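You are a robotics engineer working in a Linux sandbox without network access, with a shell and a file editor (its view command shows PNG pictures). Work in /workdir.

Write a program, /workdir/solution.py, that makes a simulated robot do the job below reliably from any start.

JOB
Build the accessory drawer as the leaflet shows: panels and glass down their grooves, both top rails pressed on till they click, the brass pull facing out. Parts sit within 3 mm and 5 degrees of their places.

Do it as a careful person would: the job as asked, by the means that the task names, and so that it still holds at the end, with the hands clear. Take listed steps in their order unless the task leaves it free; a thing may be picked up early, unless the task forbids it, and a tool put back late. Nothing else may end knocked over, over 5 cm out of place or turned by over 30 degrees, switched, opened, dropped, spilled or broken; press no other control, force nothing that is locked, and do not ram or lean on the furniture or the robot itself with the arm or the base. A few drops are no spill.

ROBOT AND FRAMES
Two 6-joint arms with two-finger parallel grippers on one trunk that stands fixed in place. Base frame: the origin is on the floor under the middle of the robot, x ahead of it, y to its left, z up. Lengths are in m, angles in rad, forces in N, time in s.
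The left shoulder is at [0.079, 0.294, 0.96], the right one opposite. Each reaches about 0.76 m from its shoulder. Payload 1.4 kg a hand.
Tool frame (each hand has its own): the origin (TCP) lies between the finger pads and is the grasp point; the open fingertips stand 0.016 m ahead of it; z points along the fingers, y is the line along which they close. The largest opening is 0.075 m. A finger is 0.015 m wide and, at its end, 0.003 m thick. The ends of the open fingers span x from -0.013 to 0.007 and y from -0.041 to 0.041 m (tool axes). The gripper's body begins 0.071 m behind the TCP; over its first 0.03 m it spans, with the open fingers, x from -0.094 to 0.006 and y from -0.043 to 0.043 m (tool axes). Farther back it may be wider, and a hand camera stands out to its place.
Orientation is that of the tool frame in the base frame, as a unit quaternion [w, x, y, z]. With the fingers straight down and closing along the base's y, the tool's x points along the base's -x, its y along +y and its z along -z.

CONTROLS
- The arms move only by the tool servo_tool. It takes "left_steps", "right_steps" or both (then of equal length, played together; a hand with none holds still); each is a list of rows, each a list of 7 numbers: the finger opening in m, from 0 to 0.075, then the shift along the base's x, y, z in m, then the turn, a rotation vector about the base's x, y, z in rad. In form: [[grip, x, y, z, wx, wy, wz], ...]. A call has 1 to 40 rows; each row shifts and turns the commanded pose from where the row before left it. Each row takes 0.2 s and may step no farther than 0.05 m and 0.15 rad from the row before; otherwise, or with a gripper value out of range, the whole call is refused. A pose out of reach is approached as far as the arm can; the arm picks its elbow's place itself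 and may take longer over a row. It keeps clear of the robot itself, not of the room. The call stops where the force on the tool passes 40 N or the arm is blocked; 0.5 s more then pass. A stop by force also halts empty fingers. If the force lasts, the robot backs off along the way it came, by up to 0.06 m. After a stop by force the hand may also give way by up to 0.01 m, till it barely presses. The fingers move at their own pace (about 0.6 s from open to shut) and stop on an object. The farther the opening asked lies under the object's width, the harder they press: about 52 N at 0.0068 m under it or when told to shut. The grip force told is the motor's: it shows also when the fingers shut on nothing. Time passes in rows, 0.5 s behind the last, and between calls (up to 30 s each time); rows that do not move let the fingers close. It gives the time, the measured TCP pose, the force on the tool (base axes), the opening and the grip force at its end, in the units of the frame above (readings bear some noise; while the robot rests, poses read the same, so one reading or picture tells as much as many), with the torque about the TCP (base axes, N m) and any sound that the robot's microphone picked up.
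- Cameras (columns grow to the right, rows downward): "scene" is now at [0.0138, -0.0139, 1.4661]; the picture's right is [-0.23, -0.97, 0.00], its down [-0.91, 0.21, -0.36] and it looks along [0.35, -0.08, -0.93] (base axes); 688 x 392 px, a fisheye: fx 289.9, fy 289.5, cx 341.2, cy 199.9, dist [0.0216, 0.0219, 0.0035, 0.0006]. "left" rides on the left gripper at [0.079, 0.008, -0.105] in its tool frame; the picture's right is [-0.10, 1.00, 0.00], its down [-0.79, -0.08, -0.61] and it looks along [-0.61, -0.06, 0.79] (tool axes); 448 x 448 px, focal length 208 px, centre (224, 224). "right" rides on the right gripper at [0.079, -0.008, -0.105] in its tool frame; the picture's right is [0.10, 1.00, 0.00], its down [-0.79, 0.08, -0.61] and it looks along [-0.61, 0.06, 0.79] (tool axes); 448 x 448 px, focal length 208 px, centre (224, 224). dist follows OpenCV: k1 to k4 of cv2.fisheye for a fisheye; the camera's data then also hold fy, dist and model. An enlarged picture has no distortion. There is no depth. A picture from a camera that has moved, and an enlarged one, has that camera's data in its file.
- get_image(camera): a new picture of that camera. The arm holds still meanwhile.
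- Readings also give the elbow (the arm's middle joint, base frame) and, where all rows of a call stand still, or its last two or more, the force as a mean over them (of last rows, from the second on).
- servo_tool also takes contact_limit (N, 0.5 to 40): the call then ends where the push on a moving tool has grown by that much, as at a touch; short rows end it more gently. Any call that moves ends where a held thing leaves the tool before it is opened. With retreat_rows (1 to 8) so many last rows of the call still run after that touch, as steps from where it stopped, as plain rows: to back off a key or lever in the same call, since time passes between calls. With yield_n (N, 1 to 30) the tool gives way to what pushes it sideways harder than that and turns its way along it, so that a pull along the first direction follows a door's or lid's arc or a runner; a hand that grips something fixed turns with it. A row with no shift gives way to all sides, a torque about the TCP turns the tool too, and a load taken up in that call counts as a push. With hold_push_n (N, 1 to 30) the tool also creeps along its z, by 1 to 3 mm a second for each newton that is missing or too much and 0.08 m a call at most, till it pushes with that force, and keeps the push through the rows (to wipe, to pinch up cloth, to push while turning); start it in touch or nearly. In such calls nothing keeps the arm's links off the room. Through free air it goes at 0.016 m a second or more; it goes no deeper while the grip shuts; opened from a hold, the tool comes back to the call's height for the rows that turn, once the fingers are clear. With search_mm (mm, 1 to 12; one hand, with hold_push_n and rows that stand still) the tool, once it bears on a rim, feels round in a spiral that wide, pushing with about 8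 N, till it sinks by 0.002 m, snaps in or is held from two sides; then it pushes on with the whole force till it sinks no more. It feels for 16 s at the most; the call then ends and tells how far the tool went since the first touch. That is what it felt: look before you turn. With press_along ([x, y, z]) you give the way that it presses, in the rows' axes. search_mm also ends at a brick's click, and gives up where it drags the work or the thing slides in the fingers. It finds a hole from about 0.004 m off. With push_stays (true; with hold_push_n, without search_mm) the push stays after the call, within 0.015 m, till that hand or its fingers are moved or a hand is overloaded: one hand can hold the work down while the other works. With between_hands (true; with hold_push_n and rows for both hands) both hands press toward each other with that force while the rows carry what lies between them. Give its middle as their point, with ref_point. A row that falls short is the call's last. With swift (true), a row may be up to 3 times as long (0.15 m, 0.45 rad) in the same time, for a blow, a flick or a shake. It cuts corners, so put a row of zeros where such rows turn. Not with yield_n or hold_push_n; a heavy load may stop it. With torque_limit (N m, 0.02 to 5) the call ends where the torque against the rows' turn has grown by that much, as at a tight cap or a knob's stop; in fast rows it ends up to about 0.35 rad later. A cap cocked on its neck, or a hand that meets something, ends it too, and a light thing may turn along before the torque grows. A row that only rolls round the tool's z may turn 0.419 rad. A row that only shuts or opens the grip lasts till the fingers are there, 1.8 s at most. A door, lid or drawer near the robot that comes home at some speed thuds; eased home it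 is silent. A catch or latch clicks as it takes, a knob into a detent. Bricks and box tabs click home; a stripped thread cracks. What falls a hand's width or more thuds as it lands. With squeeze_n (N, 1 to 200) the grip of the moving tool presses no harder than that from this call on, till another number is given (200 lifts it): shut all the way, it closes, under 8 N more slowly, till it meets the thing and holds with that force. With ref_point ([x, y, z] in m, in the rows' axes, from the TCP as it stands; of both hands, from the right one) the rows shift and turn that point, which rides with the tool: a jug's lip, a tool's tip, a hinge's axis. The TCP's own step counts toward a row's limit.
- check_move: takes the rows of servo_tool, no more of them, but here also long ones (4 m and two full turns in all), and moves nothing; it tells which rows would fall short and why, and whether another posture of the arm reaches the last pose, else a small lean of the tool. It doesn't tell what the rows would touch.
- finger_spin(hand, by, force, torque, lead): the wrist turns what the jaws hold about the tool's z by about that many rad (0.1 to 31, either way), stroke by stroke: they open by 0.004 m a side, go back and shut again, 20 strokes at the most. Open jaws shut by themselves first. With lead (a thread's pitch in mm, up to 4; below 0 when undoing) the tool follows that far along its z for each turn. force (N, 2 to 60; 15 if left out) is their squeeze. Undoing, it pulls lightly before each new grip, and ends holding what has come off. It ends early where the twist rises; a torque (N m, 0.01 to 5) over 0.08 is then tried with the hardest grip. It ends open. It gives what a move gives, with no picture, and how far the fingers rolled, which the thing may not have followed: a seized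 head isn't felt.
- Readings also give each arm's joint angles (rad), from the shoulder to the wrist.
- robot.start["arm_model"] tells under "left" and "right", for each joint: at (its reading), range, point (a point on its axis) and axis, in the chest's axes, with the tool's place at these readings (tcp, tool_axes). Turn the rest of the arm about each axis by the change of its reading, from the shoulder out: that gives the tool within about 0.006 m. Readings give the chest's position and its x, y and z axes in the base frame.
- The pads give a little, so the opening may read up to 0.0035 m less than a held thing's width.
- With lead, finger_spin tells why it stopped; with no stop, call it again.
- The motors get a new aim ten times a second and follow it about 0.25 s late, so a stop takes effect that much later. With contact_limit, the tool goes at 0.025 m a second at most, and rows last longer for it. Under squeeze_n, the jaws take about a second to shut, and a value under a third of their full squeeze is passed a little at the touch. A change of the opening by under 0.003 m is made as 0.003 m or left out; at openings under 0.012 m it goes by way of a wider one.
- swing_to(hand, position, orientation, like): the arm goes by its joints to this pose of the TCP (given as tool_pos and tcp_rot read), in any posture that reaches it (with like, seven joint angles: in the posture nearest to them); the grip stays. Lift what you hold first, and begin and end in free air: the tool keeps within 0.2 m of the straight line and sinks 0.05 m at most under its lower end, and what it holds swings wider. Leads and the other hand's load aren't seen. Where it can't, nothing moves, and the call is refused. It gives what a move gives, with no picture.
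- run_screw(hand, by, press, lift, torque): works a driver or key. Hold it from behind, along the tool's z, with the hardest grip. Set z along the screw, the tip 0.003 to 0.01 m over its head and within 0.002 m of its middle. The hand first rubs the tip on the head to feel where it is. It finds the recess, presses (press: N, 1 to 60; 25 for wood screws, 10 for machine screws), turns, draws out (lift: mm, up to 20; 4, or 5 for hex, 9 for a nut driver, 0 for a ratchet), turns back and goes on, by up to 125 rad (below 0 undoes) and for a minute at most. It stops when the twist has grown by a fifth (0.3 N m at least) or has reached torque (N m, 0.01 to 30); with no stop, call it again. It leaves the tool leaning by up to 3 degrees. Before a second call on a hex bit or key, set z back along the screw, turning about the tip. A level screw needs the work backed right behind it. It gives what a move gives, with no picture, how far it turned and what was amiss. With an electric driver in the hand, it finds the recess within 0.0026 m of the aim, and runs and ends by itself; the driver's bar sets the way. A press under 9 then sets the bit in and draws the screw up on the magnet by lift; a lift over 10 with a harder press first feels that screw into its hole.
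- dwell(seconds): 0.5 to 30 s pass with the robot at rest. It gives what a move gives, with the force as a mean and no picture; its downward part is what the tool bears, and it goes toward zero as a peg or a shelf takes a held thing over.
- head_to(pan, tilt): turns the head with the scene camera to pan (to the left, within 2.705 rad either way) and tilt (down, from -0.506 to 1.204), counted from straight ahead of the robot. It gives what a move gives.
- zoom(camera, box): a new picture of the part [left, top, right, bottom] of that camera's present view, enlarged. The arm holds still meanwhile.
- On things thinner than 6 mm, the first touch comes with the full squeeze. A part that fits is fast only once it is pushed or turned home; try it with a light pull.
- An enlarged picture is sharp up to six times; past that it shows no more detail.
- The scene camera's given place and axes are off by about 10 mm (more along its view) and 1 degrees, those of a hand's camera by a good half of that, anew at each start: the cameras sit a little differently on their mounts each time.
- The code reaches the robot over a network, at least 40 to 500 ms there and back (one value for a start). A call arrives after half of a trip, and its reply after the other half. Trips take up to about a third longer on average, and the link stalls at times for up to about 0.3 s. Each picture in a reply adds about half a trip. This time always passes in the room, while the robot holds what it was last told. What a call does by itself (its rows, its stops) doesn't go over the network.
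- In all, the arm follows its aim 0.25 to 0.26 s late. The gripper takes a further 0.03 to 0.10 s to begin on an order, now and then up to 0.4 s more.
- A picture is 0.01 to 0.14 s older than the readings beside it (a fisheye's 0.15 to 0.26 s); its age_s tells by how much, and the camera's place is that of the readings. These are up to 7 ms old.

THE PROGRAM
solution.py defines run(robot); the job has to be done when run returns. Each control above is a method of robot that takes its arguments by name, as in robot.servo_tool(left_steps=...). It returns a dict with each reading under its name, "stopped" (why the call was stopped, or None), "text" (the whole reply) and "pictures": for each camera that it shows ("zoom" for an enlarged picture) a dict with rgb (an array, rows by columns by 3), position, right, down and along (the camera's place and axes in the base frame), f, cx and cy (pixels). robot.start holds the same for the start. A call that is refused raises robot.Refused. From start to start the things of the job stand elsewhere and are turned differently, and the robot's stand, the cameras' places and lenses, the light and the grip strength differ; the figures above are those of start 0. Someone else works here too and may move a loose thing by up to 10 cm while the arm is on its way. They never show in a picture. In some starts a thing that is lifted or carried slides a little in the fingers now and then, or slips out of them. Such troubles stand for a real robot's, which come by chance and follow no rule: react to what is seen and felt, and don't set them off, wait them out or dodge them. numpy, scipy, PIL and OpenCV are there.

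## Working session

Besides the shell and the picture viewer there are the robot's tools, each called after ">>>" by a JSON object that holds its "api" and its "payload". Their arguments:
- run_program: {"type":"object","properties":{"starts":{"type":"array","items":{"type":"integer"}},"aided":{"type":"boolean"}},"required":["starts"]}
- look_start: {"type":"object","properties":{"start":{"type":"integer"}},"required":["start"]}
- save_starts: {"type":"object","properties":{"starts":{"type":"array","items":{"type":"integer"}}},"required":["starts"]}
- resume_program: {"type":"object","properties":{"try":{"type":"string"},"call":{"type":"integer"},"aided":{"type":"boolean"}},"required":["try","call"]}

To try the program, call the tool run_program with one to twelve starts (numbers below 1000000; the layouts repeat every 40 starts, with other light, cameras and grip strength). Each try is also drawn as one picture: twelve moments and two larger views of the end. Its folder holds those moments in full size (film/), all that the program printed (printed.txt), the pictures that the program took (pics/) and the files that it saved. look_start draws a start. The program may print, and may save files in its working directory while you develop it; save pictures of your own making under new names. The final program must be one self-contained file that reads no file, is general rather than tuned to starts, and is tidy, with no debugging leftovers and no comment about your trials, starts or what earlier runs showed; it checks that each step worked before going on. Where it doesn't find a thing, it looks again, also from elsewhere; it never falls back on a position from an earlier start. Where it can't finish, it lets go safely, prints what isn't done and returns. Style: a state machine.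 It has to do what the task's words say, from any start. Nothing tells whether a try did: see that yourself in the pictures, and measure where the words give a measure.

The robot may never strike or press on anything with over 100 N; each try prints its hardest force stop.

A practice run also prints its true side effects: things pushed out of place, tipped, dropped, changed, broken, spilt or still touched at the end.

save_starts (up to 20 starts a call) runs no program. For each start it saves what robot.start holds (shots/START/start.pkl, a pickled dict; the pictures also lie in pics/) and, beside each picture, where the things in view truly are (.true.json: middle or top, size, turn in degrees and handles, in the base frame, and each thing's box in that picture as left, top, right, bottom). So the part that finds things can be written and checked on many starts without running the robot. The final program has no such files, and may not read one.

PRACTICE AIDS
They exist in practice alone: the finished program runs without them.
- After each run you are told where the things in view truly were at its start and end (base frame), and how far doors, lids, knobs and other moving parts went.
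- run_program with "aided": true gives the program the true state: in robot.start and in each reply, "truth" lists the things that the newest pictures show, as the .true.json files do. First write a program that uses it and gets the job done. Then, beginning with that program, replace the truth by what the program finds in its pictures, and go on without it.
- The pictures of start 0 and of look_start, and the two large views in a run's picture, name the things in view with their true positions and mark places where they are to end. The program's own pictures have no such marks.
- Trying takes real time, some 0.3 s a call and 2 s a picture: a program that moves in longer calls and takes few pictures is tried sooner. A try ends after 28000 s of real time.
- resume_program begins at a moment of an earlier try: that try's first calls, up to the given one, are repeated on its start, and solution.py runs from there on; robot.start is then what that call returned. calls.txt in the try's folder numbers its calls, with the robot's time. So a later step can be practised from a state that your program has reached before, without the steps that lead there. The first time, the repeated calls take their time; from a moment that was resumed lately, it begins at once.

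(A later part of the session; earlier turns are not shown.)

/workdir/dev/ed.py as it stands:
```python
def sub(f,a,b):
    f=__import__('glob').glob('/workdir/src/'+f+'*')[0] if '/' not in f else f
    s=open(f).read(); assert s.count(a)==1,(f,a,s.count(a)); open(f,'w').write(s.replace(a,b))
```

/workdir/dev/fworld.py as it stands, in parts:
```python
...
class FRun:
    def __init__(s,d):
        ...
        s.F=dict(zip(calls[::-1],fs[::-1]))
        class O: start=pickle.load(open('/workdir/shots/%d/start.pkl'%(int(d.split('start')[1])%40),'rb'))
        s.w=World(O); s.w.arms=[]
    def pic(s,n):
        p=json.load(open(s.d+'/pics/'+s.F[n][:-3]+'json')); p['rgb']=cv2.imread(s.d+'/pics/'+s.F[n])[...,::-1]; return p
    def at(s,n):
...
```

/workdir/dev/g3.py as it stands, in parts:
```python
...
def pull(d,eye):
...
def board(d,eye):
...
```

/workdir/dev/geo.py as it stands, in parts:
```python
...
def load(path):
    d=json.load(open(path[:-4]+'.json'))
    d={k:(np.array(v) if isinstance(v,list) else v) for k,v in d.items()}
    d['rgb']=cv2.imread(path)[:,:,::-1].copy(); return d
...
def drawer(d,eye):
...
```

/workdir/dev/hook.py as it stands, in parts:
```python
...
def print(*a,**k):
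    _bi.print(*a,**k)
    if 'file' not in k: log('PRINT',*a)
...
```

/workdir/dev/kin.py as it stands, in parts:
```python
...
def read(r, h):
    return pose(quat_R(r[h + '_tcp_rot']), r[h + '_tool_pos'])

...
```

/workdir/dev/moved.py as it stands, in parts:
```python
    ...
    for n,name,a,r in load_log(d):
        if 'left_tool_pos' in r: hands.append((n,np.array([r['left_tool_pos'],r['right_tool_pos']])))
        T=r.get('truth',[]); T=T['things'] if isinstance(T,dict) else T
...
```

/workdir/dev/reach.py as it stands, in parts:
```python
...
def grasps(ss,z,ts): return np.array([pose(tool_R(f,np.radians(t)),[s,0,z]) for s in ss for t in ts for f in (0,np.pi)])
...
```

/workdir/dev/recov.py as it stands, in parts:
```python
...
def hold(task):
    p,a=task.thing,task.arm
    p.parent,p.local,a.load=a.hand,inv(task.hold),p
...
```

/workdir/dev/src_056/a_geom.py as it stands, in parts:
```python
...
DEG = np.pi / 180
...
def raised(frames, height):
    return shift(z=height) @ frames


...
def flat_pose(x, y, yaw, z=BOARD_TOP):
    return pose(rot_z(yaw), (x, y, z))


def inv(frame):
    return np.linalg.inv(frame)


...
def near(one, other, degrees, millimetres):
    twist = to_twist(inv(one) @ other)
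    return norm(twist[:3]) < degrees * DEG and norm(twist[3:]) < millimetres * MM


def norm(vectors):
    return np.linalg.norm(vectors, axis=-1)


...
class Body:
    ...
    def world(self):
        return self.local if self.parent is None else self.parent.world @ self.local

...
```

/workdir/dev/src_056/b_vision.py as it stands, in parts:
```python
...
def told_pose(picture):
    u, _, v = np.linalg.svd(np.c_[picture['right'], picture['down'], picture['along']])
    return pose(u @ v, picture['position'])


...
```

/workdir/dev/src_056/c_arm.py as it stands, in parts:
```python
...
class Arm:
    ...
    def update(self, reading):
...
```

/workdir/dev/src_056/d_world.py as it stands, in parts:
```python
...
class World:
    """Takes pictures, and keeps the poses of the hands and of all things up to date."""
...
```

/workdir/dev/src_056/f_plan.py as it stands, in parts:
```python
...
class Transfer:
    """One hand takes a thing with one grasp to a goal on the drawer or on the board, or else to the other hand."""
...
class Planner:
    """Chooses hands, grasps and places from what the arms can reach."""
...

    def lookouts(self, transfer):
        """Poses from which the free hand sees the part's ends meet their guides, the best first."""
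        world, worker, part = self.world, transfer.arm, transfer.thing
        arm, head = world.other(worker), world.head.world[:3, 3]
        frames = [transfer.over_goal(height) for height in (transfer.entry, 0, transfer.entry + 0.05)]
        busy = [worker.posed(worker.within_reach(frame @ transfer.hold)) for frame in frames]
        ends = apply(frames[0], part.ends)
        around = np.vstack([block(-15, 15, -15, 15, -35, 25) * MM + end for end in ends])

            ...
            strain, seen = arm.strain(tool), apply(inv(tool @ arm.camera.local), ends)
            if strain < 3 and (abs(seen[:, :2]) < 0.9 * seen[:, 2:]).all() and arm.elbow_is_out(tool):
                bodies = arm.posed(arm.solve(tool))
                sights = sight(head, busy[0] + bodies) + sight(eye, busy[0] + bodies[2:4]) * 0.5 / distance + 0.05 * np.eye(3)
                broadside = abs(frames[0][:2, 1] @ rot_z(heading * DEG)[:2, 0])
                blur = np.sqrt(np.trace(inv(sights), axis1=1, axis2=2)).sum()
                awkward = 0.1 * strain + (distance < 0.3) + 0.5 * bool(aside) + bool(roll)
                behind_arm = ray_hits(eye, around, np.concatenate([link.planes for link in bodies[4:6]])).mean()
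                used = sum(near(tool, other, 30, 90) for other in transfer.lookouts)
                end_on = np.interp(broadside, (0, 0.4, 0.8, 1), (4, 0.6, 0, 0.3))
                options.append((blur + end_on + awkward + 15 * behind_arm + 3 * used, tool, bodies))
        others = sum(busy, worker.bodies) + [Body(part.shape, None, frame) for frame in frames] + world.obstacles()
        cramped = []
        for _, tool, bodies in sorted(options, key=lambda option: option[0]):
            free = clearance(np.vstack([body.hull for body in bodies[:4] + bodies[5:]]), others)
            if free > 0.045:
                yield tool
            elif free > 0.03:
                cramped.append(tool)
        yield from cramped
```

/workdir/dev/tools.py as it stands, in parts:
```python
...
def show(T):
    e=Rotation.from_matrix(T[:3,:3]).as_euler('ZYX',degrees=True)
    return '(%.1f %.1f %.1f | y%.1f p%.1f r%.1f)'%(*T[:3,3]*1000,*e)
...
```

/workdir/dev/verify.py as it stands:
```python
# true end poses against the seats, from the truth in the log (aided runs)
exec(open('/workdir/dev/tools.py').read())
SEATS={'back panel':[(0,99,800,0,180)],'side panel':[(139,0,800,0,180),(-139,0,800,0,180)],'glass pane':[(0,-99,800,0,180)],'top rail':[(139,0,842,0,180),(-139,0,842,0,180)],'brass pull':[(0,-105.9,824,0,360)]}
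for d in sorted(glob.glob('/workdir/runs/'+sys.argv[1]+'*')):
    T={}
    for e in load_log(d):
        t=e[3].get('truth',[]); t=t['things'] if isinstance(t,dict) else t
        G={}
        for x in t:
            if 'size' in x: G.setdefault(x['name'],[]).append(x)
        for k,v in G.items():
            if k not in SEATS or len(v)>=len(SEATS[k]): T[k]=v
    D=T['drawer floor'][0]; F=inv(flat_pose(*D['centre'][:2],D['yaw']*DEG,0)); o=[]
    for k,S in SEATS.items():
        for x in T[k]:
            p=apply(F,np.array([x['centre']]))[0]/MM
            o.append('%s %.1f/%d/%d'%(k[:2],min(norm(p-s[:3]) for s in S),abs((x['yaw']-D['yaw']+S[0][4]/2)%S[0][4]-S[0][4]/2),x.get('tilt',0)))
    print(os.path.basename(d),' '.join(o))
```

View /tmp/a.png

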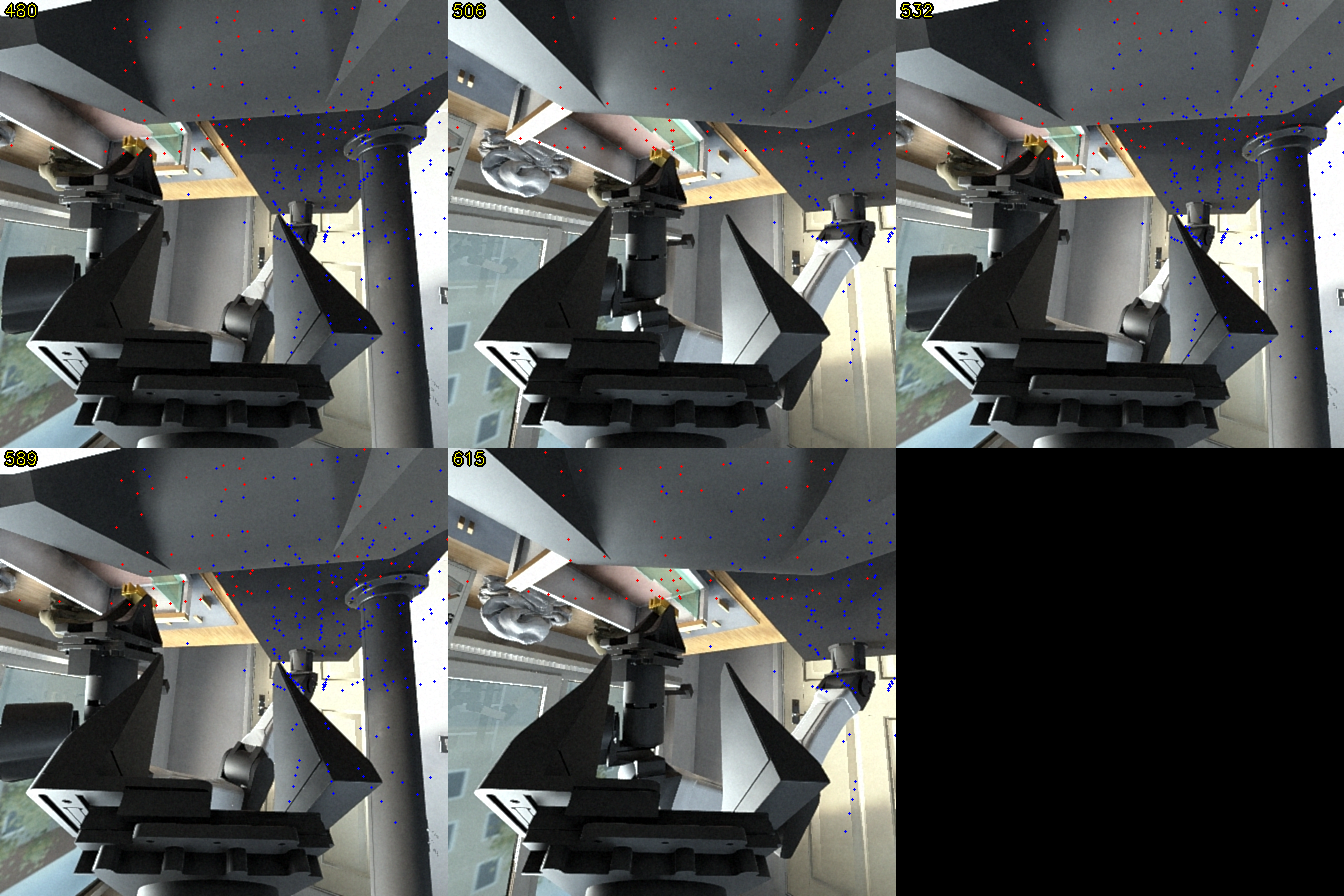

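```bash
cd /workdir && export OMP_NUM_THREADS=1 && cat > /tmp/t2.py <<'E'
exec(open('/workdir/dev/fworld.py').read())
import inspect,textwrap
d='/workdir/runs/056_start418'
R=FRun(d)
class O: start=pickle.load(open('/workdir/shots/%d/start.pkl'%(418%40),'rb'))
w=World(O)
w.head.local=told_pose(R.pic(473))
w.board.local=flat_pose(0.431,-0.107,-91*DEG); w.drawer.local=flat_pose(0.381,-0.103,-97*DEG)
for p,seat in list(zip(w.parts,(0,0,1,0,0,1,0)))[:6]: p.parent,p.local,p.done,p.found=w.drawer,p.seats[seat],True,True
P=Planner(w); pull=w.parts[6]; pull.found=True
arm=w.arms[0]; tool=told_pose(R.pic(475))@inv(arm.camera.local); print(show(tool))
g=P.grasps[pull]; at=raised(w.drawer.world@pull.seats[0],pull.ENTRY+0.032)
cand=at@g.hold
k=np.argmin(norm((cand-tool)[:,:3,3])*10+np.abs(cand[:,:3,:3]-tool[:3,:3]).sum((1,2))); print(k,show(cand[k]))
pull.parent=arm.hand; pull.local=inv(g.hold[k])
r=dict(O.start); q=Rotation.from_matrix(cand[k][:3,:3]).as_quat(); r['left_tcp_rot']=[q[3],*q[:3]]; r['left_tool_pos']=cand[k][:3,3]; arm.update(r)
T=Transfer(pull,arm,g,k,w.drawer,pull.seats[0],pull.ENTRY)
src=open('/workdir/src/f_plan.py').read(); src=textwrap.dedent(src[src.index('    def lookouts'):])
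src=src.replace("3 * used, tool, bodies))","3 * used, tool, bodies,(heading,dip,distance,aside,roll),np.array([blur,end_on,awkward,behind_arm])))").replace("for _, tool, bodies in","for c, tool, bodies,a,b in").replace("yield tool","yield c,a,b,free,tool").replace("cramped.append(tool)","cramped.append((c,a,b,free,tool))")
exec(src)
for i,(c,a,b,free,tool) in enumerate(lookouts(P,T)):
    print('%.2f'%c,a,b,'%.3f'%free,(tool@w.arms[1].camera.local)[:3,3])
    if i>25: break
E
python /tmp/t2.py; sed -n 1,129p src/e_move.py
```

```text
(274.1 -107.5 893.4 | y83.5 p10.3 r177.1)
164 (274.3 -103.0 890.8 | y83.0 p7.0 r180.0)
12.67 (75, 22, 0.37, -20, 0) [9.258 2.817 0.593 0.   ] 0.050 [ 0.187 -0.421  0.968]
13.79 (75, 22, 0.37, -20, 60) [9.258 2.817 1.716 0.   ] 0.050 [ 0.187 -0.421  0.968]
14.80 (60, 32, 0.37, -20, 60) [12.375  0.679  1.746  0.   ] 0.050 [ 0.119 -0.362  1.025]
28.18 (45, 32, 0.37, 20, 0) [12.375  0.277  0.528  1.   ] 0.050 [ 0.054 -0.312  1.025]
11.52 (60, 22, 0.37, -20, 60) [9.258 0.679 1.584 0.   ] 0.039 [ 0.104 -0.387  0.968]
12.89 (90, 22, 0.37, -20, 0) [9.258 2.964 0.672 0.   ] 0.035 [ 0.276 -0.433  0.968]
17.18 (15, 42, 0.37, 20, 60) [15.492  0.191  1.5    0.   ] 0.040 [ 0.01  -0.161  1.077]
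# ---------------------------------------------------------------- moving

class Trouble(Exception):
    """A step did not go as expected."""


class Mover:
    """Moves one arm at a time, to poses that are meant truly and not as read."""

    def __init__(self, world):
        self.world = world

    def send(self, arm, rows):
        for first in range(0, len(rows), 40):
            batch = rows[first:first + 40]
            reply = self.world.robot.servo_tool(**{arm.name + '_steps': batch})
            self.world.update(reply)
            for row in batch:
                arm.aim = pose(rot(row[4:]) @ arm.aim[:3, :3], arm.aim[:3, 3] + row[1:4])
            if reply['stopped']:
                arm.aim = arm.tool
                raise Trouble('the %s arm was stopped: %s' % (arm.name, reply['stopped']))

    def set_grip(self, arm, opening):
        arm.grip = min(opening, WIDEST)
        self.send(arm, [[float(arm.grip), 0, 0, 0, 0, 0, 0]] * 2)

    def straight(self, arm, tool, speed=0.06):
        if (arm.tool - arm.aim)[2, 3] > 0.035 and tool[2, 3] < arm.hand.world[2, 3]:
            raise Trouble('the %s hand is held up' % arm.name)
        self.send(arm, rows_through([arm.tool, arm.tool_at(arm.within_reach(tool))], arm.grip, speed))

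    def rise(self, arm, height, speed=0.06):
        self.straight(arm, raised(arm.hand.world, height), speed)

    def lift_clear(self, arm):
        """Raise the load straight out of whatever stands around it."""
        heights = np.arange(0.035, 0.12, 0.02)
        free = clearance(arm.load.hull + heights[:, None, None] * [0, 0, 1], self.world.obstacles(arm.hand))
        self.rise(arm, heights[np.minimum(free, 0.008).argmax()])

    def draw_in(self, arm):
        """Bring a load from the table's edge in over the board while it is still low."""
        board = self.world.board.world
        lacking = -0.09 - (inv(board) @ arm.load.world)[1, 3]
        for inward, aside in product(np.arange(min(lacking, 0.1), 0.025, -0.02), (0, 0.04, -0.04, 0.08, -0.08)):
            tools = np.array([shift(*board[:3, :2] @ [aside, inward] * share) @ arm.hand.world for share in np.linspace(0.2, 1, 9)])
            if arm.strain(tools[-1]) < 6 and clearance(apply(tools, arm.laden_hull), self.world.obstacles(arm.hand)).min() > 0.012:
                return self.straight(arm, tools[-1])

    def let_go(self, arm, opening, along_fingers=False):
        """Open the fingers and draw them away."""
        self.relax(arm)
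        if arm.load:
            arm.load.attach(None)
        arm.load = None
        self.set_grip(arm, opening)
        above = drawn_back(arm.hand.world, 0.055, along_fingers)
        self.straight(arm, above)
        if not near(above, arm.hand.world, 10, 12):
            self.straight(arm, above)
        arm.aim = arm.tool

    def relax(self, arm):
        """Take back what the soft arm was told beyond what it touches."""
        if not near(arm.aim, arm.tool, 1, 2):
            self.send(arm, rows_through([arm.aim, arm.tool], arm.grip, 0.06))

    def press(self, arm, force):
        """Push the load straight down with this force."""
        aim = arm.wound_up(arm.load.world[:3, 3], [0, 0, -force])
        self.send(arm, rows_through([arm.aim, aim], arm.grip, 0.03))

    def sweep(self, arm, stops):
        """Readings along a path that is straight in the joints between these stops."""
        return [arm.tool_at(a + (b - a) * share) for a, b in chain(stops)
                for share in np.linspace(0, 1, int(abs(b - a).max() / 0.04) + 2)]

    def lifted(self, arm, angles, height):
        """Stops on the way straight up from these joint angles, until the tool is at this height."""
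        tool = arm.tool_at(angles)
        rises = np.arange(height - tool[2, 3], 0, -0.04)[::-1]
        return [angles] + [arm.nearest_angles(raised(tool, rise)) for rise in rises]

    def route(self, arm, angles):
        """Rows that lead to these joint angles over whatever lies between, or None."""
        points = arm.laden_hull
        obstacles = self.world.obstacles(arm.hand) + self.world.other(arm).bodies
        best = (-np.inf, None)
        for height in BOARD_TOP + np.array([0, 0.08, 0.12, 0.15, 0.18, 0.21, 0.24, 0.28, 0.32]):
            path = self.sweep(arm, self.lifted(arm, arm.angles, height) + self.lifted(arm, angles, height)[::-1])
            truly = np.array([tool @ arm.correction(tool) for tool in path])
            spots = apply(truly, points)
            free = clearance(spots, obstacles)
            wanted = np.min([free[end] + 0.2 * norm((spots - spots[end])[..., :2]).max(1) for end in (0, -1)], 0)
            spare = (free - np.minimum(wanted - 0.004, 0.025)).min()
            if spare > best[0] and free.min() > min(0.004, free[0], free[-1]) - 0.003:
                best = spare, path
            if best[0] >= 0:
                break
        return best[1] and rows_through([arm.tool] + best[1][1:], arm.grip, 0.15 if arm.load else 0.2)

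    def can_travel(self, arm, tool):
        """Whether there is a way to this pose on which the robot does not meet itself."""
        rows = self.route(arm, arm.within_reach(tool))
        return rows and 'would meet' not in self.world.robot.check_move(**{arm.name + '_steps': rows[:40]})['text']

    def travel_to(self, arm, angles):
        rows = self.route(arm, angles)
        if not rows:
            raise Trouble('the %s arm has no free way' % arm.name)
        self.send(arm, rows)
        arm.aim = arm.tool

    def travel(self, arm, tool):
        self.travel_to(arm, arm.within_reach(tool))

    def park(self, arm):
        if not arm.parked:
            self.travel_to(arm, arm.rest_angles)

    def park_both(self, first):
        """Park the arms, this one first unless the other is in its way."""
        if not (first.parked or self.route(first, first.rest_angles)):
            first = self.world.other(first)
        self.park(first)
        self.park(self.world.other(first))
```

```bash
cd /workdir && cat dev/resume.py; cat dev/mk; cat dev/ed.py; ls dev; sed -n 440,462p runs/056_start418/calls.txt
```

```text
# practice only: go on from a moment of an earlier try at which both arms are parked (aided)
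_survey=Job.survey; _rs={}
def survey(j):
    if _rs: return _survey(j)
    _rs[1]=1; w=j.world; r=j.robot.head_to(pan=0,tilt=1.06); w.update(r)
    T=j.robot.get_image(camera='scene')['truth']; g=lambda n:[t for t in T if n in t['name']]
    global DONE; DONE=6 if any(t['centre'][2]>0.83 for t in g('rail')) else 3
    for p in w.parts[:DONE]: p.done=True
    w.survey(); d=g('drawer floor')[0]
    if np.cos(yaw_of(w.drawer.world)-d['yaw']*DEG)<0: w.drawer.local=w.drawer.local@HALF_TURN
    for p,k in list(zip(w.parts,(0,0,1,0,0,1)))[:DONE]: p.parent,p.local,p.found=w.drawer,p.seats[k],True
    p=w.parts[DONE]; p.found=False; p.local=raised(w.drawer.world@p.seats[0],0.1)
    j.planner.drags=2
    p.failures.append(Transfer(p,None,j.planner.grasps[p],0)); j.troubles=1
    return j.look_round
Job.survey=survey
_plan=Job.plan
Job.plan=lambda j: None if j.world.parts[DONE].done else _plan(j)
_run=run
def run(robot):
    robot.start['pictures']={c:robot.get_image(camera=c)['pictures'][c] for c in ('scene','left','right')}
    _run(robot)
#!/bin/sh
cd /workdir; cat src/*.py dev/rec.py dev/hook.py $@ > solution.py; python3 -m pyflakes solution.py 2>/dev/null; python3 -c "import runpy; runpy.run_path('solution.py')"
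def sub(f,a,b):
    f=__import__('glob').glob('/workdir/src/'+f+'*')[0] if '/' not in f else f
    s=open(f).read(); assert s.count(a)==1,(f,a,s.count(a)); open(f,'w').write(s.replace(a,b))
at.py
atconf.py
bench.py
c1.pkl
c2.pkl
calib.py
calibs.py
calls.py
cases.py
checks.py
cmp.py
conf
conf1.py
conf2.py
drop.py
drop2.py
e1.py
e2.py
e3.py
e4.py
e5.py
e6.py
e7.py
e8.py
e9.py
ed.py
elbows.py
ends.py
enters.py
fallen.py
fallen2.py
fault.py
feas.py
fing.py
flip.py
fliptest.py
fpics.py
fworld.py
g1.py
g2.py
g3.py
geo.py
hook.py
kin.py
looks.py
mem.py
mk
mkpull.py
mktumble.py
mont.py
moved.py
ovsets.py
path.py
pic.py
pics.py
plate.py
pseudo.py
pulldim.py
pullfind.py
pullseq.py
pullsets.pkl
pullsim.py
pulltest.py
reach.py
rec.py
recov.py
replay.py
resume.py
seg.sh
selfc.py
simplan.py
snap.py
snaps
solution_033.py
solution_056.py
src_026
src_032
src_033
src_035
src_037
src_038
src_039
src_046b
src_047
src_048
src_050
src_051
src_053
src_056
src_before_handover
t1.py
tools.py
track.py
tumble.pkl
tumble.py
tumbletest.py
verify.py
440 665.0 s zoom
441 665.4 s zoom
442 665.7 s zoom
443 668.6 s servo_tool
444 670.5 s servo_tool
445 672.5 s servo_tool
446 674.8 s servo_tool
447 676.0 s servo_tool
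448 677.4 s servo_tool
449 679.8 s servo_tool
450 680.1 s zoom
451 680.5 s zoom
452 680.8 s zoom
453 686.1 s servo_tool
454 691.1 s servo_tool
455 691.4 s zoom
456 691.8 s zoom
457 692.1 s zoom
458 692.7 s zoom
459 700.6 s servo_tool
460 700.9 s get_image
461 701.2 s zoom
462 705.2 s servo_tool
```

```bash
cd /workdir && export OMP_NUM_THREADS=1 && python - <<'E'
exec(open('dev/ed.py').read())
sub('f_',"""                used = sum(near(tool, other, 30, 90) for other in transfer.lookouts)
                end_on = np.interp(broadside, (0, 0.4, 0.8, 1), (4, 0.6, 0, 0.3))
                options.append((blur + end_on + awkward + 15 * behind_arm + 3 * used, tool, bodies))
""","""                used = sum(near(tool @ arm.camera.local, other @ arm.camera.local, 360, 60) for other in transfer.lookouts)
                end_on = np.interp(broadside, (0, 0.4, 0.8, 1), (4, 0.6, 0, 0.3))
                if behind_arm < 0.6:
                    options.append((blur + end_on + awkward + 15 * behind_arm + 3 * used, tool, bodies))
""")
E
grep -n "def near" -A6 src/a_geom.py; python /tmp/t2.py 2>&1 | tail -8; sh dev/mk dev/resume.py
```

```text
104:def near(one, other, degrees, millimetres):
105-    twist = to_twist(inv(one) @ other)
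106-    return norm(twist[:3]) < degrees * DEG and norm(twist[3:]) < millimetres * MM
107-
108-
109-def norm(vectors):
110-    return np.linalg.norm(vectors, axis=-1)
(274.1 -107.5 893.4 | y83.5 p10.3 r177.1)
164 (274.3 -103.0 890.8 | y83.0 p7.0 r180.0)
12.67 (75, 22, 0.37, -20, 0) [9.258 2.817 0.593 0.   ] 0.050 [ 0.187 -0.421  0.968]
13.79 (75, 22, 0.37, -20, 60) [9.258 2.817 1.716 0.   ] 0.050 [ 0.187 -0.421  0.968]
14.80 (60, 32, 0.37, -20, 60) [12.375  0.679  1.746  0.   ] 0.050 [ 0.119 -0.362  1.025]
11.52 (60, 22, 0.37, -20, 60) [9.258 0.679 1.584 0.   ] 0.039 [ 0.104 -0.387  0.968]
12.89 (90, 22, 0.37, -20, 0) [9.258 2.964 0.672 0.   ] 0.035 [ 0.276 -0.433  0.968]
17.18 (15, 42, 0.37, 20, 60) [15.492  0.191  1.5    0.   ] 0.040 [ 0.01  -0.161  1.077]
```

>>> {"api": "resume_program", "payload": {"try": "056_start418", "call": 454, "aided": true}}

```text
start 418: the program ran to its end; ended at 800 s after 91 calls; force stops 0; side effects: none; picture: runs/057_start418/film.png
truly, at the start (base frame, m): drawer floor middle [0.46, -0.16, 0.796], turned -1.0 degrees; side panel middle [0.464, 0.108, 0.784], turned -91.0 degrees; side panel middle [0.465, 0.173, 0.784], turned -91.0 degrees; back panel middle [0.426, -0.387, 0.784], turned -1.0 degrees; glass pane middle [0.427, -0.322, 0.784], turned -1.0 degrees; brass pull middle [0.25, 0.186, 0.75], turned -109.0 degrees; top rail middle [0.462, 0.308, 0.757], turned 33.0 degrees; top rail middle [0.384, -0.535, 0.754], turned 149.0 degrees; grey work board middle [0.431, -0.107, 0.752], turned -91.0 degrees
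truly, at the end (base frame, m): drawer floor middle [0.381, -0.103, 0.796], turned -97.0 degrees; side panel middle [0.367, -0.241, 0.8], turned -97.0 degrees; side panel middle [0.397, 0.034, 0.8], turned -97.0 degrees; back panel middle [0.48, -0.114, 0.8], turned 83.0 degrees; glass pane middle [0.283, -0.092, 0.8], turned 83.0 degrees; brass pull middle [0.276, -0.092, 0.824], turned -97.0 degrees; top rail middle [0.397, 0.035, 0.842], turned 84.0 degrees; top rail middle [0.365, -0.241, 0.842], turned 83.0 degrees
The drawer is built.
```

```bash
cd /workdir && grep -v "^ *$" runs/057_start418/dbg.txt | cut -c1-170 | tail -42; python dev/verify.py 057 2>&1 | tail -3
```

```text
   46 best brass pull 0.71 (282.3 -90.9 871.8 | y83.7 p-1.9 r-1.8)
   46 best brass pull 0.63 (282.6 -90.2 871.5 | y83.5 p-0.9 r-2.2)
   46 best brass pull 0.84 (282.4 -90.9 871.6 | y-96.2 p0.8 r2.3)
46 747s ALIGN
   51 obs l[1.9 3.4 0.4|16.0 4.6 1.9] r[-0.1 -0.2 -2.5|1.7 -1.5 0.4] M 89/94/84/82/81 T 80/71/85/85/00 d[0.0 -0.0 0.1|-0.0 0.0 -0.0]
      OFF [-5.5  6.  48.1 -5.5  6.4 47.4] roll 2.4 lead [0. 0. 1.] inhand [1.1 0.3 0.4|1.8 -0.1 -0.4]
   57 obs l[1.7 3.4 0.2|15.3 4.9 1.1] r[-0.1 -0.2 -2.6|1.7 -1.7 0.3] M 89/92/80/80/81 T 84/82/82/84/00 d[-0.0 -0.1 0.1|0.0 0.0 0.0]
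      OFF [-0.1  0.9 24.7 -0.1  1.  24.5] roll 0.1 lead [-1. -1.  0.] inhand [1.1 0.3 0.4|1.8 -0.1 -0.4]
   63 obs l[1.7 3.5 0.2|15.5 4.7 1.3] r[-0.1 -0.2 -2.6|1.7 -1.8 0.3] M 88/90/80/80/82 T 83/82/84/86/00 d[0.0 -0.1 -0.0|0.0 -0.0 -0.0]
      OFF [-0.4  0.8 20.1 -0.4  0.8 20. ] roll 0.1 lead [-2. -1. -1.] inhand [1.2 0.2 0.4|1.8 -0.1 -0.5]
63 762s ENTER
   69 obs l[1.7 3.1 0.3|15.3 5.1 1.2] r[-0.1 -0.2 -2.6|1.6 -1.9 0.2] M 80/87/78/79/80 T 85/76/79/77/00 d[0.1 0.0 0.0|-0.1 0.0 0.1]
      OFF [0.5 0.3 3.8 0.5 0.3 4.2] roll 0.1 lead [-1. -0.  0.] inhand [1.3 0.2 0.4|1.7 -0.0 -0.4]
69 766s LOWER
   75 obs l[1.7 3.5 0.3|15.6 5.0 1.2] r[-0.1 -0.2 -2.6|1.6 -2.0 0.2] M 85/83/76/80/80 T 83/75/77/74/00 d[0.3 0.2 0.1|0.2 0.3 0.1]
      OFF [0.2 0.4 0.3 0.2 0.4 0.5] roll 0.3 lead [-1. -0. -4.] inhand [1.4 0.1 0.5|1.6 -0.0 -0.3]
75 770s RELEASE
   grip 0.04
78 777s CHECK
   83 obs l[2.6 3.3 0.1|15.0 6.3 1.3] r[-0.2 -0.1 -2.5|1.5 -2.1 0.1] M 85/73/71/72/76 T 87/57/81/80/00 d[3.8 -0.3 -0.2|-0.0 -0.1 -0.4]
      OFF [ 0.   0.6 -0.1  0.   0.4  0.1] roll 3.8 lead [0. 0. 0.] inhand [6.0 -0.1 0.2|2.2 0.7 -52.0]
   86 best brass pull 0.80 (275.7 -95.6 823.0 | y-96.6 p-0.4 r4.5)
   86 best brass pull 0.92 (275.8 -95.8 822.8 | y-96.5 p-1.0 r2.8)
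   86 best brass pull 0.87 (276.1 -94.2 823.2 | y-96.8 p-0.1 r4.4)
   86 best brass pull 0.64 (276.7 -95.7 823.7 | y83.3 p0.7 r-4.4)
   86 best brass pull 0.72 (276.1 -95.3 823.5 | y83.4 p0.6 r-3.5)
   86 best brass pull 0.56 (275.8 -94.8 823.4 | y83.1 p0.2 r-4.1)
   86 best brass pull 0.76 (275.0 -95.6 823.2 | y-96.6 p-0.4 r23.7)
   86 best brass pull 0.29 (273.8 -95.3 823.9 | y-96.7 p-0.5 r23.7)
   86 best brass pull 0.39 (277.2 -95.4 825.0 | y-96.3 p-0.4 r23.9)
   86 best brass pull 0.61 (277.4 -96.4 824.2 | y83.2 p0.5 r16.1)
   86 best brass pull 0.41 (274.7 -96.1 822.5 | y83.4 p0.3 r14.9)
   86 best brass pull 0.30 (275.1 -95.0 823.3 | y83.7 p0.4 r16.2)
   86 best brass pull 0.61 (275.1 -95.7 823.1 | y-96.9 p-1.1 r-16.4)
   86 best brass pull 0.43 (274.7 -95.2 823.1 | y-96.5 p-0.4 r-16.0)
   86 best brass pull 0.28 (278.5 -95.9 825.2 | y-96.4 p-0.6 r-15.7)
   86 best brass pull 0.74 (275.0 -95.6 823.2 | y83.4 p0.5 r-23.5)
   86 best brass pull 0.30 (275.6 -95.4 823.8 | y83.3 p0.5 r-24.1)
   86 best brass pull 0.36 (276.5 -95.3 826.3 | y83.2 p0.4 r-23.1)
   86 best brass pull 0.80 (275.6 -95.4 823.5 | y-96.5 p-0.3 r4.7)
86 777s LOOK_ROUND
PRINT The drawer is built.
057_start418 ba 1.3/0/0 si 2.9/0/0 si 1.3/0/0 gl 1.1/0/1 to 0.9/1/0 to 0.9/0/0 br 1.9/0/4
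```

```bash
cd /workdir && cat src/*.py > solution.py && python -c "import solution; print('ok')" && cp -r src dev/src_058
```

```text
ok
```

>>> {"api": "run_program", "payload": {"starts": [420,421,422,423,424,425,426,427,428,429]}}

```text
start 420: the program ran to its end; ended at 739 s after 510 calls; force stops 0; side effects: none; picture: runs/058_start420/film.png
truly, at the start (base frame, m): drawer floor middle [0.432, -0.065, 0.796], turned 12.0 degrees; side panel middle [0.466, 0.107, 0.784], turned -90.0 degrees; side panel middle [0.466, 0.172, 0.784], turned -90.0 degrees; back panel middle [0.439, -0.388, 0.784], turned 0.0 degrees; glass pane middle [0.439, -0.323, 0.784], turned 0.0 degrees; brass pull middle [0.357, 0.296, 0.756], turned 14.0 degrees; top rail middle [0.435, 0.247, 0.762], turned -90.0 degrees; top rail middle [0.437, -0.533, 0.754], turned -25.0 degrees; grey work board middle [0.437, -0.108, 0.752], turned -90.0 degrees
truly, at the end (base frame, m): drawer floor middle [0.388, -0.108, 0.796], turned -102.0 degrees; side panel middle [0.36, -0.244, 0.8], turned -102.0 degrees; side panel middle [0.419, 0.027, 0.8], turned -102.0 degrees; back panel middle [0.486, -0.128, 0.8], turned 78.0 degrees; glass pane middle [0.291, -0.086, 0.8], turned 78.0 degrees; brass pull middle [0.285, -0.085, 0.824], turned -102.0 degrees; top rail middle [0.418, 0.028, 0.842], turned -102.0 degrees; top rail middle [0.359, -0.244, 0.842], turned -102.0 degrees
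The drawer is built.

start 421: the program ran to its end; ended at 752 s after 534 calls; force stops 0; side effects: none; picture: runs/058_start421/film.png
truly, at the start (base frame, m): drawer floor middle [0.496, -0.225, 0.796], turned 3.0 degrees; side panel middle [0.503, 0.036, 0.784], turned -89.0 degrees; side panel middle [0.503, 0.101, 0.784], turned -89.0 degrees; back panel middle [0.478, -0.46, 0.784], turned 1.0 degrees; glass pane middle [0.477, -0.395, 0.784], turned 1.0 degrees; brass pull middle [0.354, 0.122, 0.756], turned 135.0 degrees; top rail middle [0.487, 0.238, 0.754], turned -111.0 degrees; top rail middle [0.488, -0.604, 0.754], turned 88.0 degrees
truly, at the end (base frame, m): drawer floor middle [0.425, -0.18, 0.796], turned 148.0 degrees; side panel middle [0.544, -0.253, 0.8], turned -32.0 degrees; side panel middle [0.307, -0.107, 0.8], turned 148.0 degrees; back panel middle [0.372, -0.264, 0.8], turned -32.0 degrees; glass pane middle [0.478, -0.096, 0.8], turned -32.0 degrees; brass pull middle [0.481, -0.09, 0.824], turned 148.0 degrees; top rail middle [0.306, -0.107, 0.842], turned 148.0 degrees; top rail middle [0.543, -0.253, 0.842], turned 148.0 degrees
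The drawer is built.

start 422: the program ran to its end; ended at 881 s after 512 calls; force stops 0; side effects: none; picture: runs/058_start422/film.png
truly, at the start (base frame, m): drawer floor middle [0.434, -0.01, 0.796], turned -90.0 degrees; side panel middle [0.462, 0.205, 0.784], turned -90.0 degrees; side panel middle [0.462, 0.27, 0.784], turned -90.0 degrees; back panel middle [0.436, -0.29, 0.784], turned 0.0 degrees; glass pane middle [0.436, -0.225, 0.784], turned 0.0 degrees; brass pull middle [0.278, 0.302, 0.756], turned 168.0 degrees; top rail middle [0.451, 0.427, 0.754], turned 3.0 degrees; top rail middle [0.412, -0.4, 0.758], turned -94.0 degrees; grey work board middle [0.434, -0.01, 0.752], turned -90.0 degrees
truly, at the end (base frame, m): drawer floor middle [0.383, -0.012, 0.796], turned -126.0 degrees; side panel middle [0.465, 0.101, 0.8], turned -126.0 degrees; back panel middle [0.464, -0.069, 0.8], turned 54.0 degrees; glass pane middle [0.302, 0.046, 0.8], turned 54.0 degrees; brass pull middle [0.297, 0.05, 0.824], turned -126.0 degrees; top rail middle [0.464, 0.101, 0.842], turned -126.0 degrees; top rail middle [0.302, -0.124, 0.842], turned -126.0 degrees
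lift: the left arm was stopped: stopped in row 5 (left hand): the held thing left the tool; the commanded pose is now the measured one
The drawer is built.

start 423: the program ran to its end; ended at 726 s after 471 calls; force stops 0; side effects: none; picture: runs/058_start423/film.png
truly, at the start (base frame, m): drawer floor middle [0.495, -0.009, 0.796], turned 175.0 degrees; side panel middle [0.518, 0.247, 0.784], turned -90.0 degrees; side panel middle [0.518, 0.312, 0.784], turned -90.0 degrees; back panel middle [0.485, -0.248, 0.784], turned 0.0 degrees; glass pane middle [0.485, -0.183, 0.784], turned 0.0 degrees; brass pull middle [0.369, 0.343, 0.756], turned -179.0 degrees; top rail middle [0.494, 0.456, 0.756], turned -124.0 degrees; top rail middle [0.5, -0.384, 0.754], turned 89.0 degrees; grey work board middle [0.486, 0.032, 0.752], turned -90.0 degrees
truly, at the end (base frame, m): drawer floor middle [0.434, 0.035, 0.796], turned -130.0 degrees; side panel middle [0.345, -0.071, 0.8], turned -130.0 degrees; side panel middle [0.525, 0.141, 0.8], turned -130.0 degrees; back panel middle [0.51, -0.028, 0.8], turned 50.0 degrees; glass pane middle [0.358, 0.099, 0.8], turned 50.0 degrees; brass pull middle [0.353, 0.104, 0.824], turned -130.0 degrees; top rail middle [0.524, 0.142, 0.842], turned -130.0 degrees; top rail middle [0.345, -0.071, 0.842], turned 50.0 degrees
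The drawer is built.

start 424: the program ran to its end; ended at 870 s after 610 calls; force stops 0; side effects: none; picture: runs/058_start424/film.png
truly, at the start (base frame, m): drawer floor middle [0.418, -0.06, 0.796], turned 14.0 degrees; side panel middle [0.455, 0.125, 0.784], turned -90.0 degrees; side panel middle [0.455, 0.19, 0.784], turned -90.0 degrees; back panel middle [0.425, -0.37, 0.784], turned 0.0 degrees; glass pane middle [0.425, -0.305, 0.784], turned 0.0 degrees; brass pull middle [0.261, 0.211, 0.756], turned -166.0 degrees; top rail middle [0.425, 0.265, 0.762], turned -90.0 degrees; top rail middle [0.468, -0.504, 0.754], turned -94.0 degrees; grey work board middle [0.425, -0.09, 0.752], turned -90.0 degrees
truly, at the end (base frame, m): drawer floor middle [0.375, -0.089, 0.796], turned -131.0 degrees; side panel middle [0.285, -0.195, 0.8], turned -130.0 degrees; side panel middle [0.464, 0.018, 0.8], turned -130.0 degrees; back panel middle [0.451, -0.152, 0.8], turned 50.0 degrees; glass pane middle [0.299, -0.024, 0.8], turned 50.0 degrees; brass pull middle [0.294, -0.02, 0.824], turned -130.0 degrees; top rail middle [0.465, 0.017, 0.842], turned -131.0 degrees; top rail middle [0.284, -0.194, 0.842], turned -131.0 degrees
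align: the first top rail or its place is not where it should be
align: the first top rail or its place is not where it should be
carry: the first top rail does not show in the hand
carry: the first top rail does not show in the hand
regain: the first top rail does not show in the hand
The drawer is built.

start 425: the program ran to its end; ended at 700 s after 553 calls; force stops 0; side effects: none; picture: runs/058_start425/film.png
truly, at the start (base frame, m): drawer floor middle [0.565, 0.006, 0.796], turned -82.0 degrees; side panel middle [0.555, 0.226, 0.784], turned -90.0 degrees; side panel middle [0.556, 0.291, 0.784], turned -90.0 degrees; back panel middle [0.521, -0.269, 0.784], turned 0.0 degrees; glass pane middle [0.521, -0.204, 0.784], turned 0.0 degrees; brass pull middle [0.498, 0.428, 0.756], turned 4.0 degrees; top rail middle [0.526, 0.366, 0.762], turned -90.0 degrees; top rail middle [0.468, -0.366, 0.762], turned 55.0 degrees; grey work board middle [0.523, 0.011, 0.752], turned -90.0 degrees
truly, at the end (base frame, m): drawer floor middle [0.472, 0.01, 0.796], turned -125.0 degrees; side panel middle [0.394, -0.105, 0.8], turned -125.0 degrees; side panel middle [0.551, 0.124, 0.8], turned -124.0 degrees; back panel middle [0.555, -0.046, 0.8], turned 56.0 degrees; glass pane middle [0.391, 0.066, 0.8], turned 55.0 degrees; brass pull middle [0.385, 0.07, 0.824], turned -125.0 degrees; top rail middle [0.551, 0.124, 0.842], turned -124.0 degrees; top rail middle [0.394, -0.105, 0.842], turned 55.0 degrees
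The drawer is built.

start 426: the program ran to its end; ended at 728 s after 477 calls; force stops 0; side effects: none; picture: runs/058_start426/film.png
truly, at the start (base frame, m): drawer floor middle [0.38, -0.172, 0.796], turned 160.0 degrees; side panel middle [0.408, 0.076, 0.784], turned -91.0 degrees; side panel middle [0.409, 0.141, 0.784], turned -91.0 degrees; back panel middle [0.366, -0.419, 0.784], turned -1.0 degrees; glass pane middle [0.367, -0.354, 0.784], turned -1.0 degrees; brass pull middle [0.238, 0.204, 0.756], turned -174.0 degrees; top rail middle [0.459, 0.275, 0.754], turned 89.0 degrees; top rail middle [0.315, -0.569, 0.754], turned -11.0 degrees; grey work board middle [0.372, -0.139, 0.752], turned -91.0 degrees; white lounge t-shirt middle [0.688, -0.233, 0.784], its own corners (two of the hem, then the upper outer ends) [[0.782, -0.225, 0.743], [0.678, -0.251, 0.742], [0.769, -0.104, 0.752], [0.757, -0.292, 0.741]], the middle of its top edge [0.578, -0.201, 0.745], 12% lying open
truly, at the end (base frame, m): drawer floor middle [0.38, -0.172, 0.796], turned 160.0 degrees; side panel middle [0.51, -0.221, 0.8], turned -20.0 degrees; side panel middle [0.249, -0.125, 0.8], turned 160.0 degrees; back panel middle [0.345, -0.265, 0.8], turned -20.0 degrees; glass pane middle [0.414, -0.079, 0.8], turned -20.0 degrees; brass pull middle [0.416, -0.072, 0.824], turned 160.0 degrees; top rail middle [0.249, -0.124, 0.842], turned -20.0 degrees; top rail middle [0.51, -0.22, 0.842], turned 160.0 degrees
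lift: the left arm was stopped: stopped in row 8 (left hand): the held thing left the tool; the commanded pose is now the measured one
The drawer is built.

start 427: the program ran to its end; ended at 671 s after 507 calls; force stops 0; side effects: none; picture: runs/058_start427/film.png
truly, at the start (base frame, m): drawer floor middle [0.518, -0.14, 0.796], turned -166.0 degrees; side panel middle [0.555, 0.125, 0.784], turned -90.0 degrees; side panel middle [0.555, 0.19, 0.784], turned -90.0 degrees; back panel middle [0.525, -0.37, 0.784], turned 0.0 degrees; glass pane middle [0.525, -0.305, 0.784], turned 0.0 degrees; brass pull middle [0.411, 0.125, 0.756], turned -118.0 degrees; top rail middle [0.617, 0.293, 0.76], turned 130.0 degrees; top rail middle [0.479, -0.475, 0.759], turned -88.0 degrees; grey work board middle [0.525, -0.09, 0.752], turned -90.0 degrees
truly, at the end (base frame, m): drawer floor middle [0.474, -0.095, 0.796], turned -137.0 degrees; side panel middle [0.373, -0.191, 0.8], turned -137.0 degrees; side panel middle [0.576, -0.001, 0.8], turned -137.0 degrees; back panel middle [0.542, -0.167, 0.8], turned 43.0 degrees; glass pane middle [0.407, -0.022, 0.8], turned 43.0 degrees; brass pull middle [0.402, -0.017, 0.824], turned -137.0 degrees; top rail middle [0.575, 0.0, 0.842], turned 43.0 degrees; top rail middle [0.372, -0.19, 0.842], turned -137.0 degrees
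The drawer is built.

start 428: the program ran to its end; ended at 628 s after 538 calls; force stops 0; side effects: none; picture: runs/058_start428/film.png
truly, at the start (base frame, m): drawer floor middle [0.485, -0.07, 0.796], turned -90.0 degrees; side panel middle [0.458, 0.183, 0.784], turned -89.0 degrees; side panel middle [0.458, 0.248, 0.784], turned -89.0 degrees; back panel middle [0.434, -0.312, 0.784], turned 1.0 degrees; glass pane middle [0.433, -0.247, 0.784], turned 1.0 degrees; brass pull middle [0.273, -0.081, 0.756], turned -82.0 degrees; top rail middle [0.469, 0.357, 0.754], turned 128.0 degrees; top rail middle [0.42, -0.368, 0.762], turned -83.0 degrees; grey work board middle [0.431, -0.032, 0.752], turned -89.0 degrees
truly, at the end (base frame, m): drawer floor middle [0.461, -0.022, 0.796], turned -107.0 degrees; side panel middle [0.42, -0.155, 0.8], turned -107.0 degrees; side panel middle [0.503, 0.11, 0.8], turned -107.0 degrees; back panel middle [0.556, -0.051, 0.8], turned 73.0 degrees; glass pane middle [0.366, 0.007, 0.8], turned 73.0 degrees; brass pull middle [0.36, 0.009, 0.824], turned -107.0 degrees; top rail middle [0.503, 0.111, 0.842], turned 72.0 degrees; top rail middle [0.42, -0.154, 0.842], turned -107.0 degrees
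The drawer is built.

start 429: the program ran to its end; ended at 857 s after 533 calls; force stops 0; side effects: none; picture: runs/058_start429/film.png
truly, at the start (base frame, m): drawer floor middle [0.474, -0.106, 0.796], turned -85.0 degrees; side panel middle [0.513, 0.08, 0.784], turned -90.0 degrees; side panel middle [0.513, 0.145, 0.784], turned -90.0 degrees; back panel middle [0.478, -0.415, 0.784], turned 0.0 degrees; glass pane middle [0.479, -0.35, 0.784], turned 0.0 degrees; brass pull middle [0.355, 0.165, 0.756], turned 116.0 degrees; top rail middle [0.527, 0.27, 0.754], turned -89.0 degrees; top rail middle [0.466, -0.531, 0.754], turned 81.0 degrees; grey work board middle [0.481, -0.135, 0.752], turned -90.0 degrees
truly, at the end (base frame, m): drawer floor middle [0.433, -0.134, 0.796], turned 161.0 degrees; side panel middle [0.564, -0.181, 0.8], turned -19.0 degrees; side panel middle [0.301, -0.089, 0.8], turned 161.0 degrees; back panel middle [0.399, -0.228, 0.8], turned -19.0 degrees; glass pane middle [0.465, -0.041, 0.8], turned -19.0 degrees; brass pull middle [0.468, -0.034, 0.824], turned 161.0 degrees; top rail middle [0.301, -0.089, 0.842], turned 161.0 degrees; top rail middle [0.564, -0.18, 0.842], turned 161.0 degrees
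The drawer is built.
```

```bash
cd /workdir && export OMP_NUM_THREADS=1 && cat > /tmp/chk.py <<'E'
import numpy as np, cv2
E={
420:[(.388,-.108,.796,-102),('s',.36,-.244,.8,-102),('s',.419,.027,.8,-102),('b',.486,-.128,.8,78),('g',.291,-.086,.8,78),('p',.285,-.085,.824,-102),('r',.418,.028,.842,-102),('r',.359,-.244,.842,-102)],
421:[(.425,-.18,.796,148),('s',.544,-.253,.8,-32),('s',.307,-.107,.8,148),('b',.372,-.264,.8,-32),('g',.478,-.096,.8,-32),('p',.481,-.09,.824,148),('r',.306,-.107,.842,148),('r',.543,-.253,.842,148)],
422:[(.383,-.012,.796,-126),('s',.465,.101,.8,-126),('b',.464,-.069,.8,54),('g',.302,.046,.8,54),('p',.297,.05,.824,-126),('r',.464,.101,.842,-126),('r',.302,-.124,.842,-126)],
423:[(.434,.035,.796,-130),('s',.345,-.071,.8,-130),('s',.525,.141,.8,-130),('b',.51,-.028,.8,50),('g',.358,.099,.8,50),('p',.353,.104,.824,-130),('r',.524,.142,.842,-130),('r',.345,-.071,.842,50)],
424:[(.375,-.089,.796,-131),('s',.285,-.195,.8,-130),('s',.464,.018,.8,-130),('b',.451,-.152,.8,50),('g',.299,-.024,.8,50),('p',.294,-.02,.824,-130),('r',.465,.017,.842,-131),('r',.284,-.194,.842,-131)],
425:[(.472,.01,.796,-125),('s',.394,-.105,.8,-125),('s',.551,.124,.8,-124),('b',.555,-.046,.8,56),('g',.391,.066,.8,55),('p',.385,.07,.824,-125),('r',.551,.124,.842,-124),('r',.394,-.105,.842,55)],
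426:[(.38,-.172,.796,160),('s',.51,-.221,.8,-20),('s',.249,-.125,.8,160),('b',.345,-.265,.8,-20),('g',.414,-.079,.8,-20),('p',.416,-.072,.824,160),('r',.249,-.124,.842,-20),('r',.51,-.22,.842,160)],
427:[(.474,-.095,.796,-137),('s',.373,-.191,.8,-137),('s',.576,-.001,.8,-137),('b',.542,-.167,.8,43),('g',.407,-.022,.8,43),('p',.402,-.017,.824,-137),('r',.575,0,.842,43),('r',.372,-.19,.842,-137)],
428:[(.461,-.022,.796,-107),('s',.42,-.155,.8,-107),('s',.503,.11,.8,-107),('b',.556,-.051,.8,73),('g',.366,.007,.8,73),('p',.36,.009,.824,-107),('r',.503,.111,.842,72),('r',.42,-.154,.842,-107)],
429:[(.433,-.134,.796,161),('s',.564,-.181,.8,-19),('s',.301,-.089,.8,161),('b',.399,-.228,.8,-19),('g',.465,-.041,.8,-19),('p',.468,-.034,.824,161),('r',.301,-.089,.842,161),('r',.564,-.18,.842,161)]}
for k,(d,*P) in E.items():
    a=np.radians(d[3]); R=np.array([[np.cos(a),np.sin(a)],[-np.sin(a),np.cos(a)]]); out=[]
    for n,x,y,z,yaw in P:
        u,v=R@[x-d[0],y-d[1]]*1000
        g={'s':(139*np.sign(u),0,800),'r':(139*np.sign(u),0,842),'b':(0,99,800),'g':(0,-99,800),'p':(0,-105.9,824)}[n]
        m=360 if n=='p' else 180
        out.append('%s %.1f/%d'%(n,np.linalg.norm(np.array([u,v,z*1000])-g),abs((yaw-d[3]+m/2)%m-m/2)))
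    print(k,'  '.join(out))
ims=[]
for k in E:
    im=cv2.imread('/workdir/runs/058_start%d/film.png'%k)[600:1000,0:640]
    im=cv2.resize(im[110:320,170:480],None,fx=1.6,fy=1.6,interpolation=cv2.INTER_CUBIC); cv2.putText(im,str(k),(4,20),0,0.7,(0,0,255),2); ims.append(im)
ims+=[ims[0]*0]*2
cv2.imwrite('/tmp/b.png',np.vstack([np.hstack(ims[i:i+3]) for i in range(0,12,3)]))
E
python /tmp/chk.py; ls runs/058_start422/pics | sort -n | tail -12; tail -22 runs/058_start422/calls.txt
```

```text
420 s 0.9/0  s 2.3/0  b 1.3/0  g 1.4/0  p 1.1/0  r 1.1/0  r 0.1/0
421 s 1.3/0  s 0.7/0  b 0.5/0  g 0.5/0  p 0.2/0  r 1.3/0  r 0.7/0
422 s 0.6/0  b 1.5/0  g 0.9/0  p 0.4/0  r 0.9/0  r 0.8/0
423 s 0.6/0  s 1.7/0  b 0.7/0  g 0.4/0  p 0.9/0  r 0.8/0  r 0.6/0
424 s 1.6/1  s 3.0/1  b 2.3/1  g 1.3/1  p 1.2/1  r 1.6/0  r 0.2/0
425 s 2.1/0  s 0.7/1  b 2.1/1  g 0.8/0  p 0.8/0  r 0.7/1  r 2.1/0
426 s 1.6/0  s 0.7/0  b 1.1/0  g 0.1/0  p 0.5/0  r 0.6/0  r 0.8/0
427 s 1.4/0  s 0.9/0  b 0.6/0  g 0.8/0  p 0.6/0  r 0.7/0  r 0.4/0
428 s 0.4/0  s 1.6/0  b 0.3/0  g 0.3/0  p 0.3/0  r 1.4/1  r 1.0/0
429 s 1.8/0  s 0.6/0  b 1.8/0  g 0.6/0  p 0.5/0  r 0.6/0  r 0.9/0
555_zoom.json
555_zoom.png
556_zoom.json
556_zoom.png
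557_zoom.json
557_zoom.png
558_zoom.json
558_zoom.png
559_zoom.json
559_zoom.png
560_zoom.json
560_zoom.png
491 843.8 s zoom
492 844.5 s zoom
493 845.2 s zoom
494 848.2 s servo_tool
495 848.7 s zoom
496 849.3 s zoom
497 850.0 s zoom
498 850.7 s zoom
499 851.4 s zoom
500 853.4 s servo_tool
501 855.0 s servo_tool
502 857.5 s servo_tool
503 858.0 s zoom
504 858.7 s zoom
505 859.4 s zoom
506 860.2 s zoom
507 860.9 s zoom
508 862.1 s zoom
509 862.8 s zoom
510 863.5 s zoom
511 875.8 s servo_tool
512 880.5 s servo_tool
```

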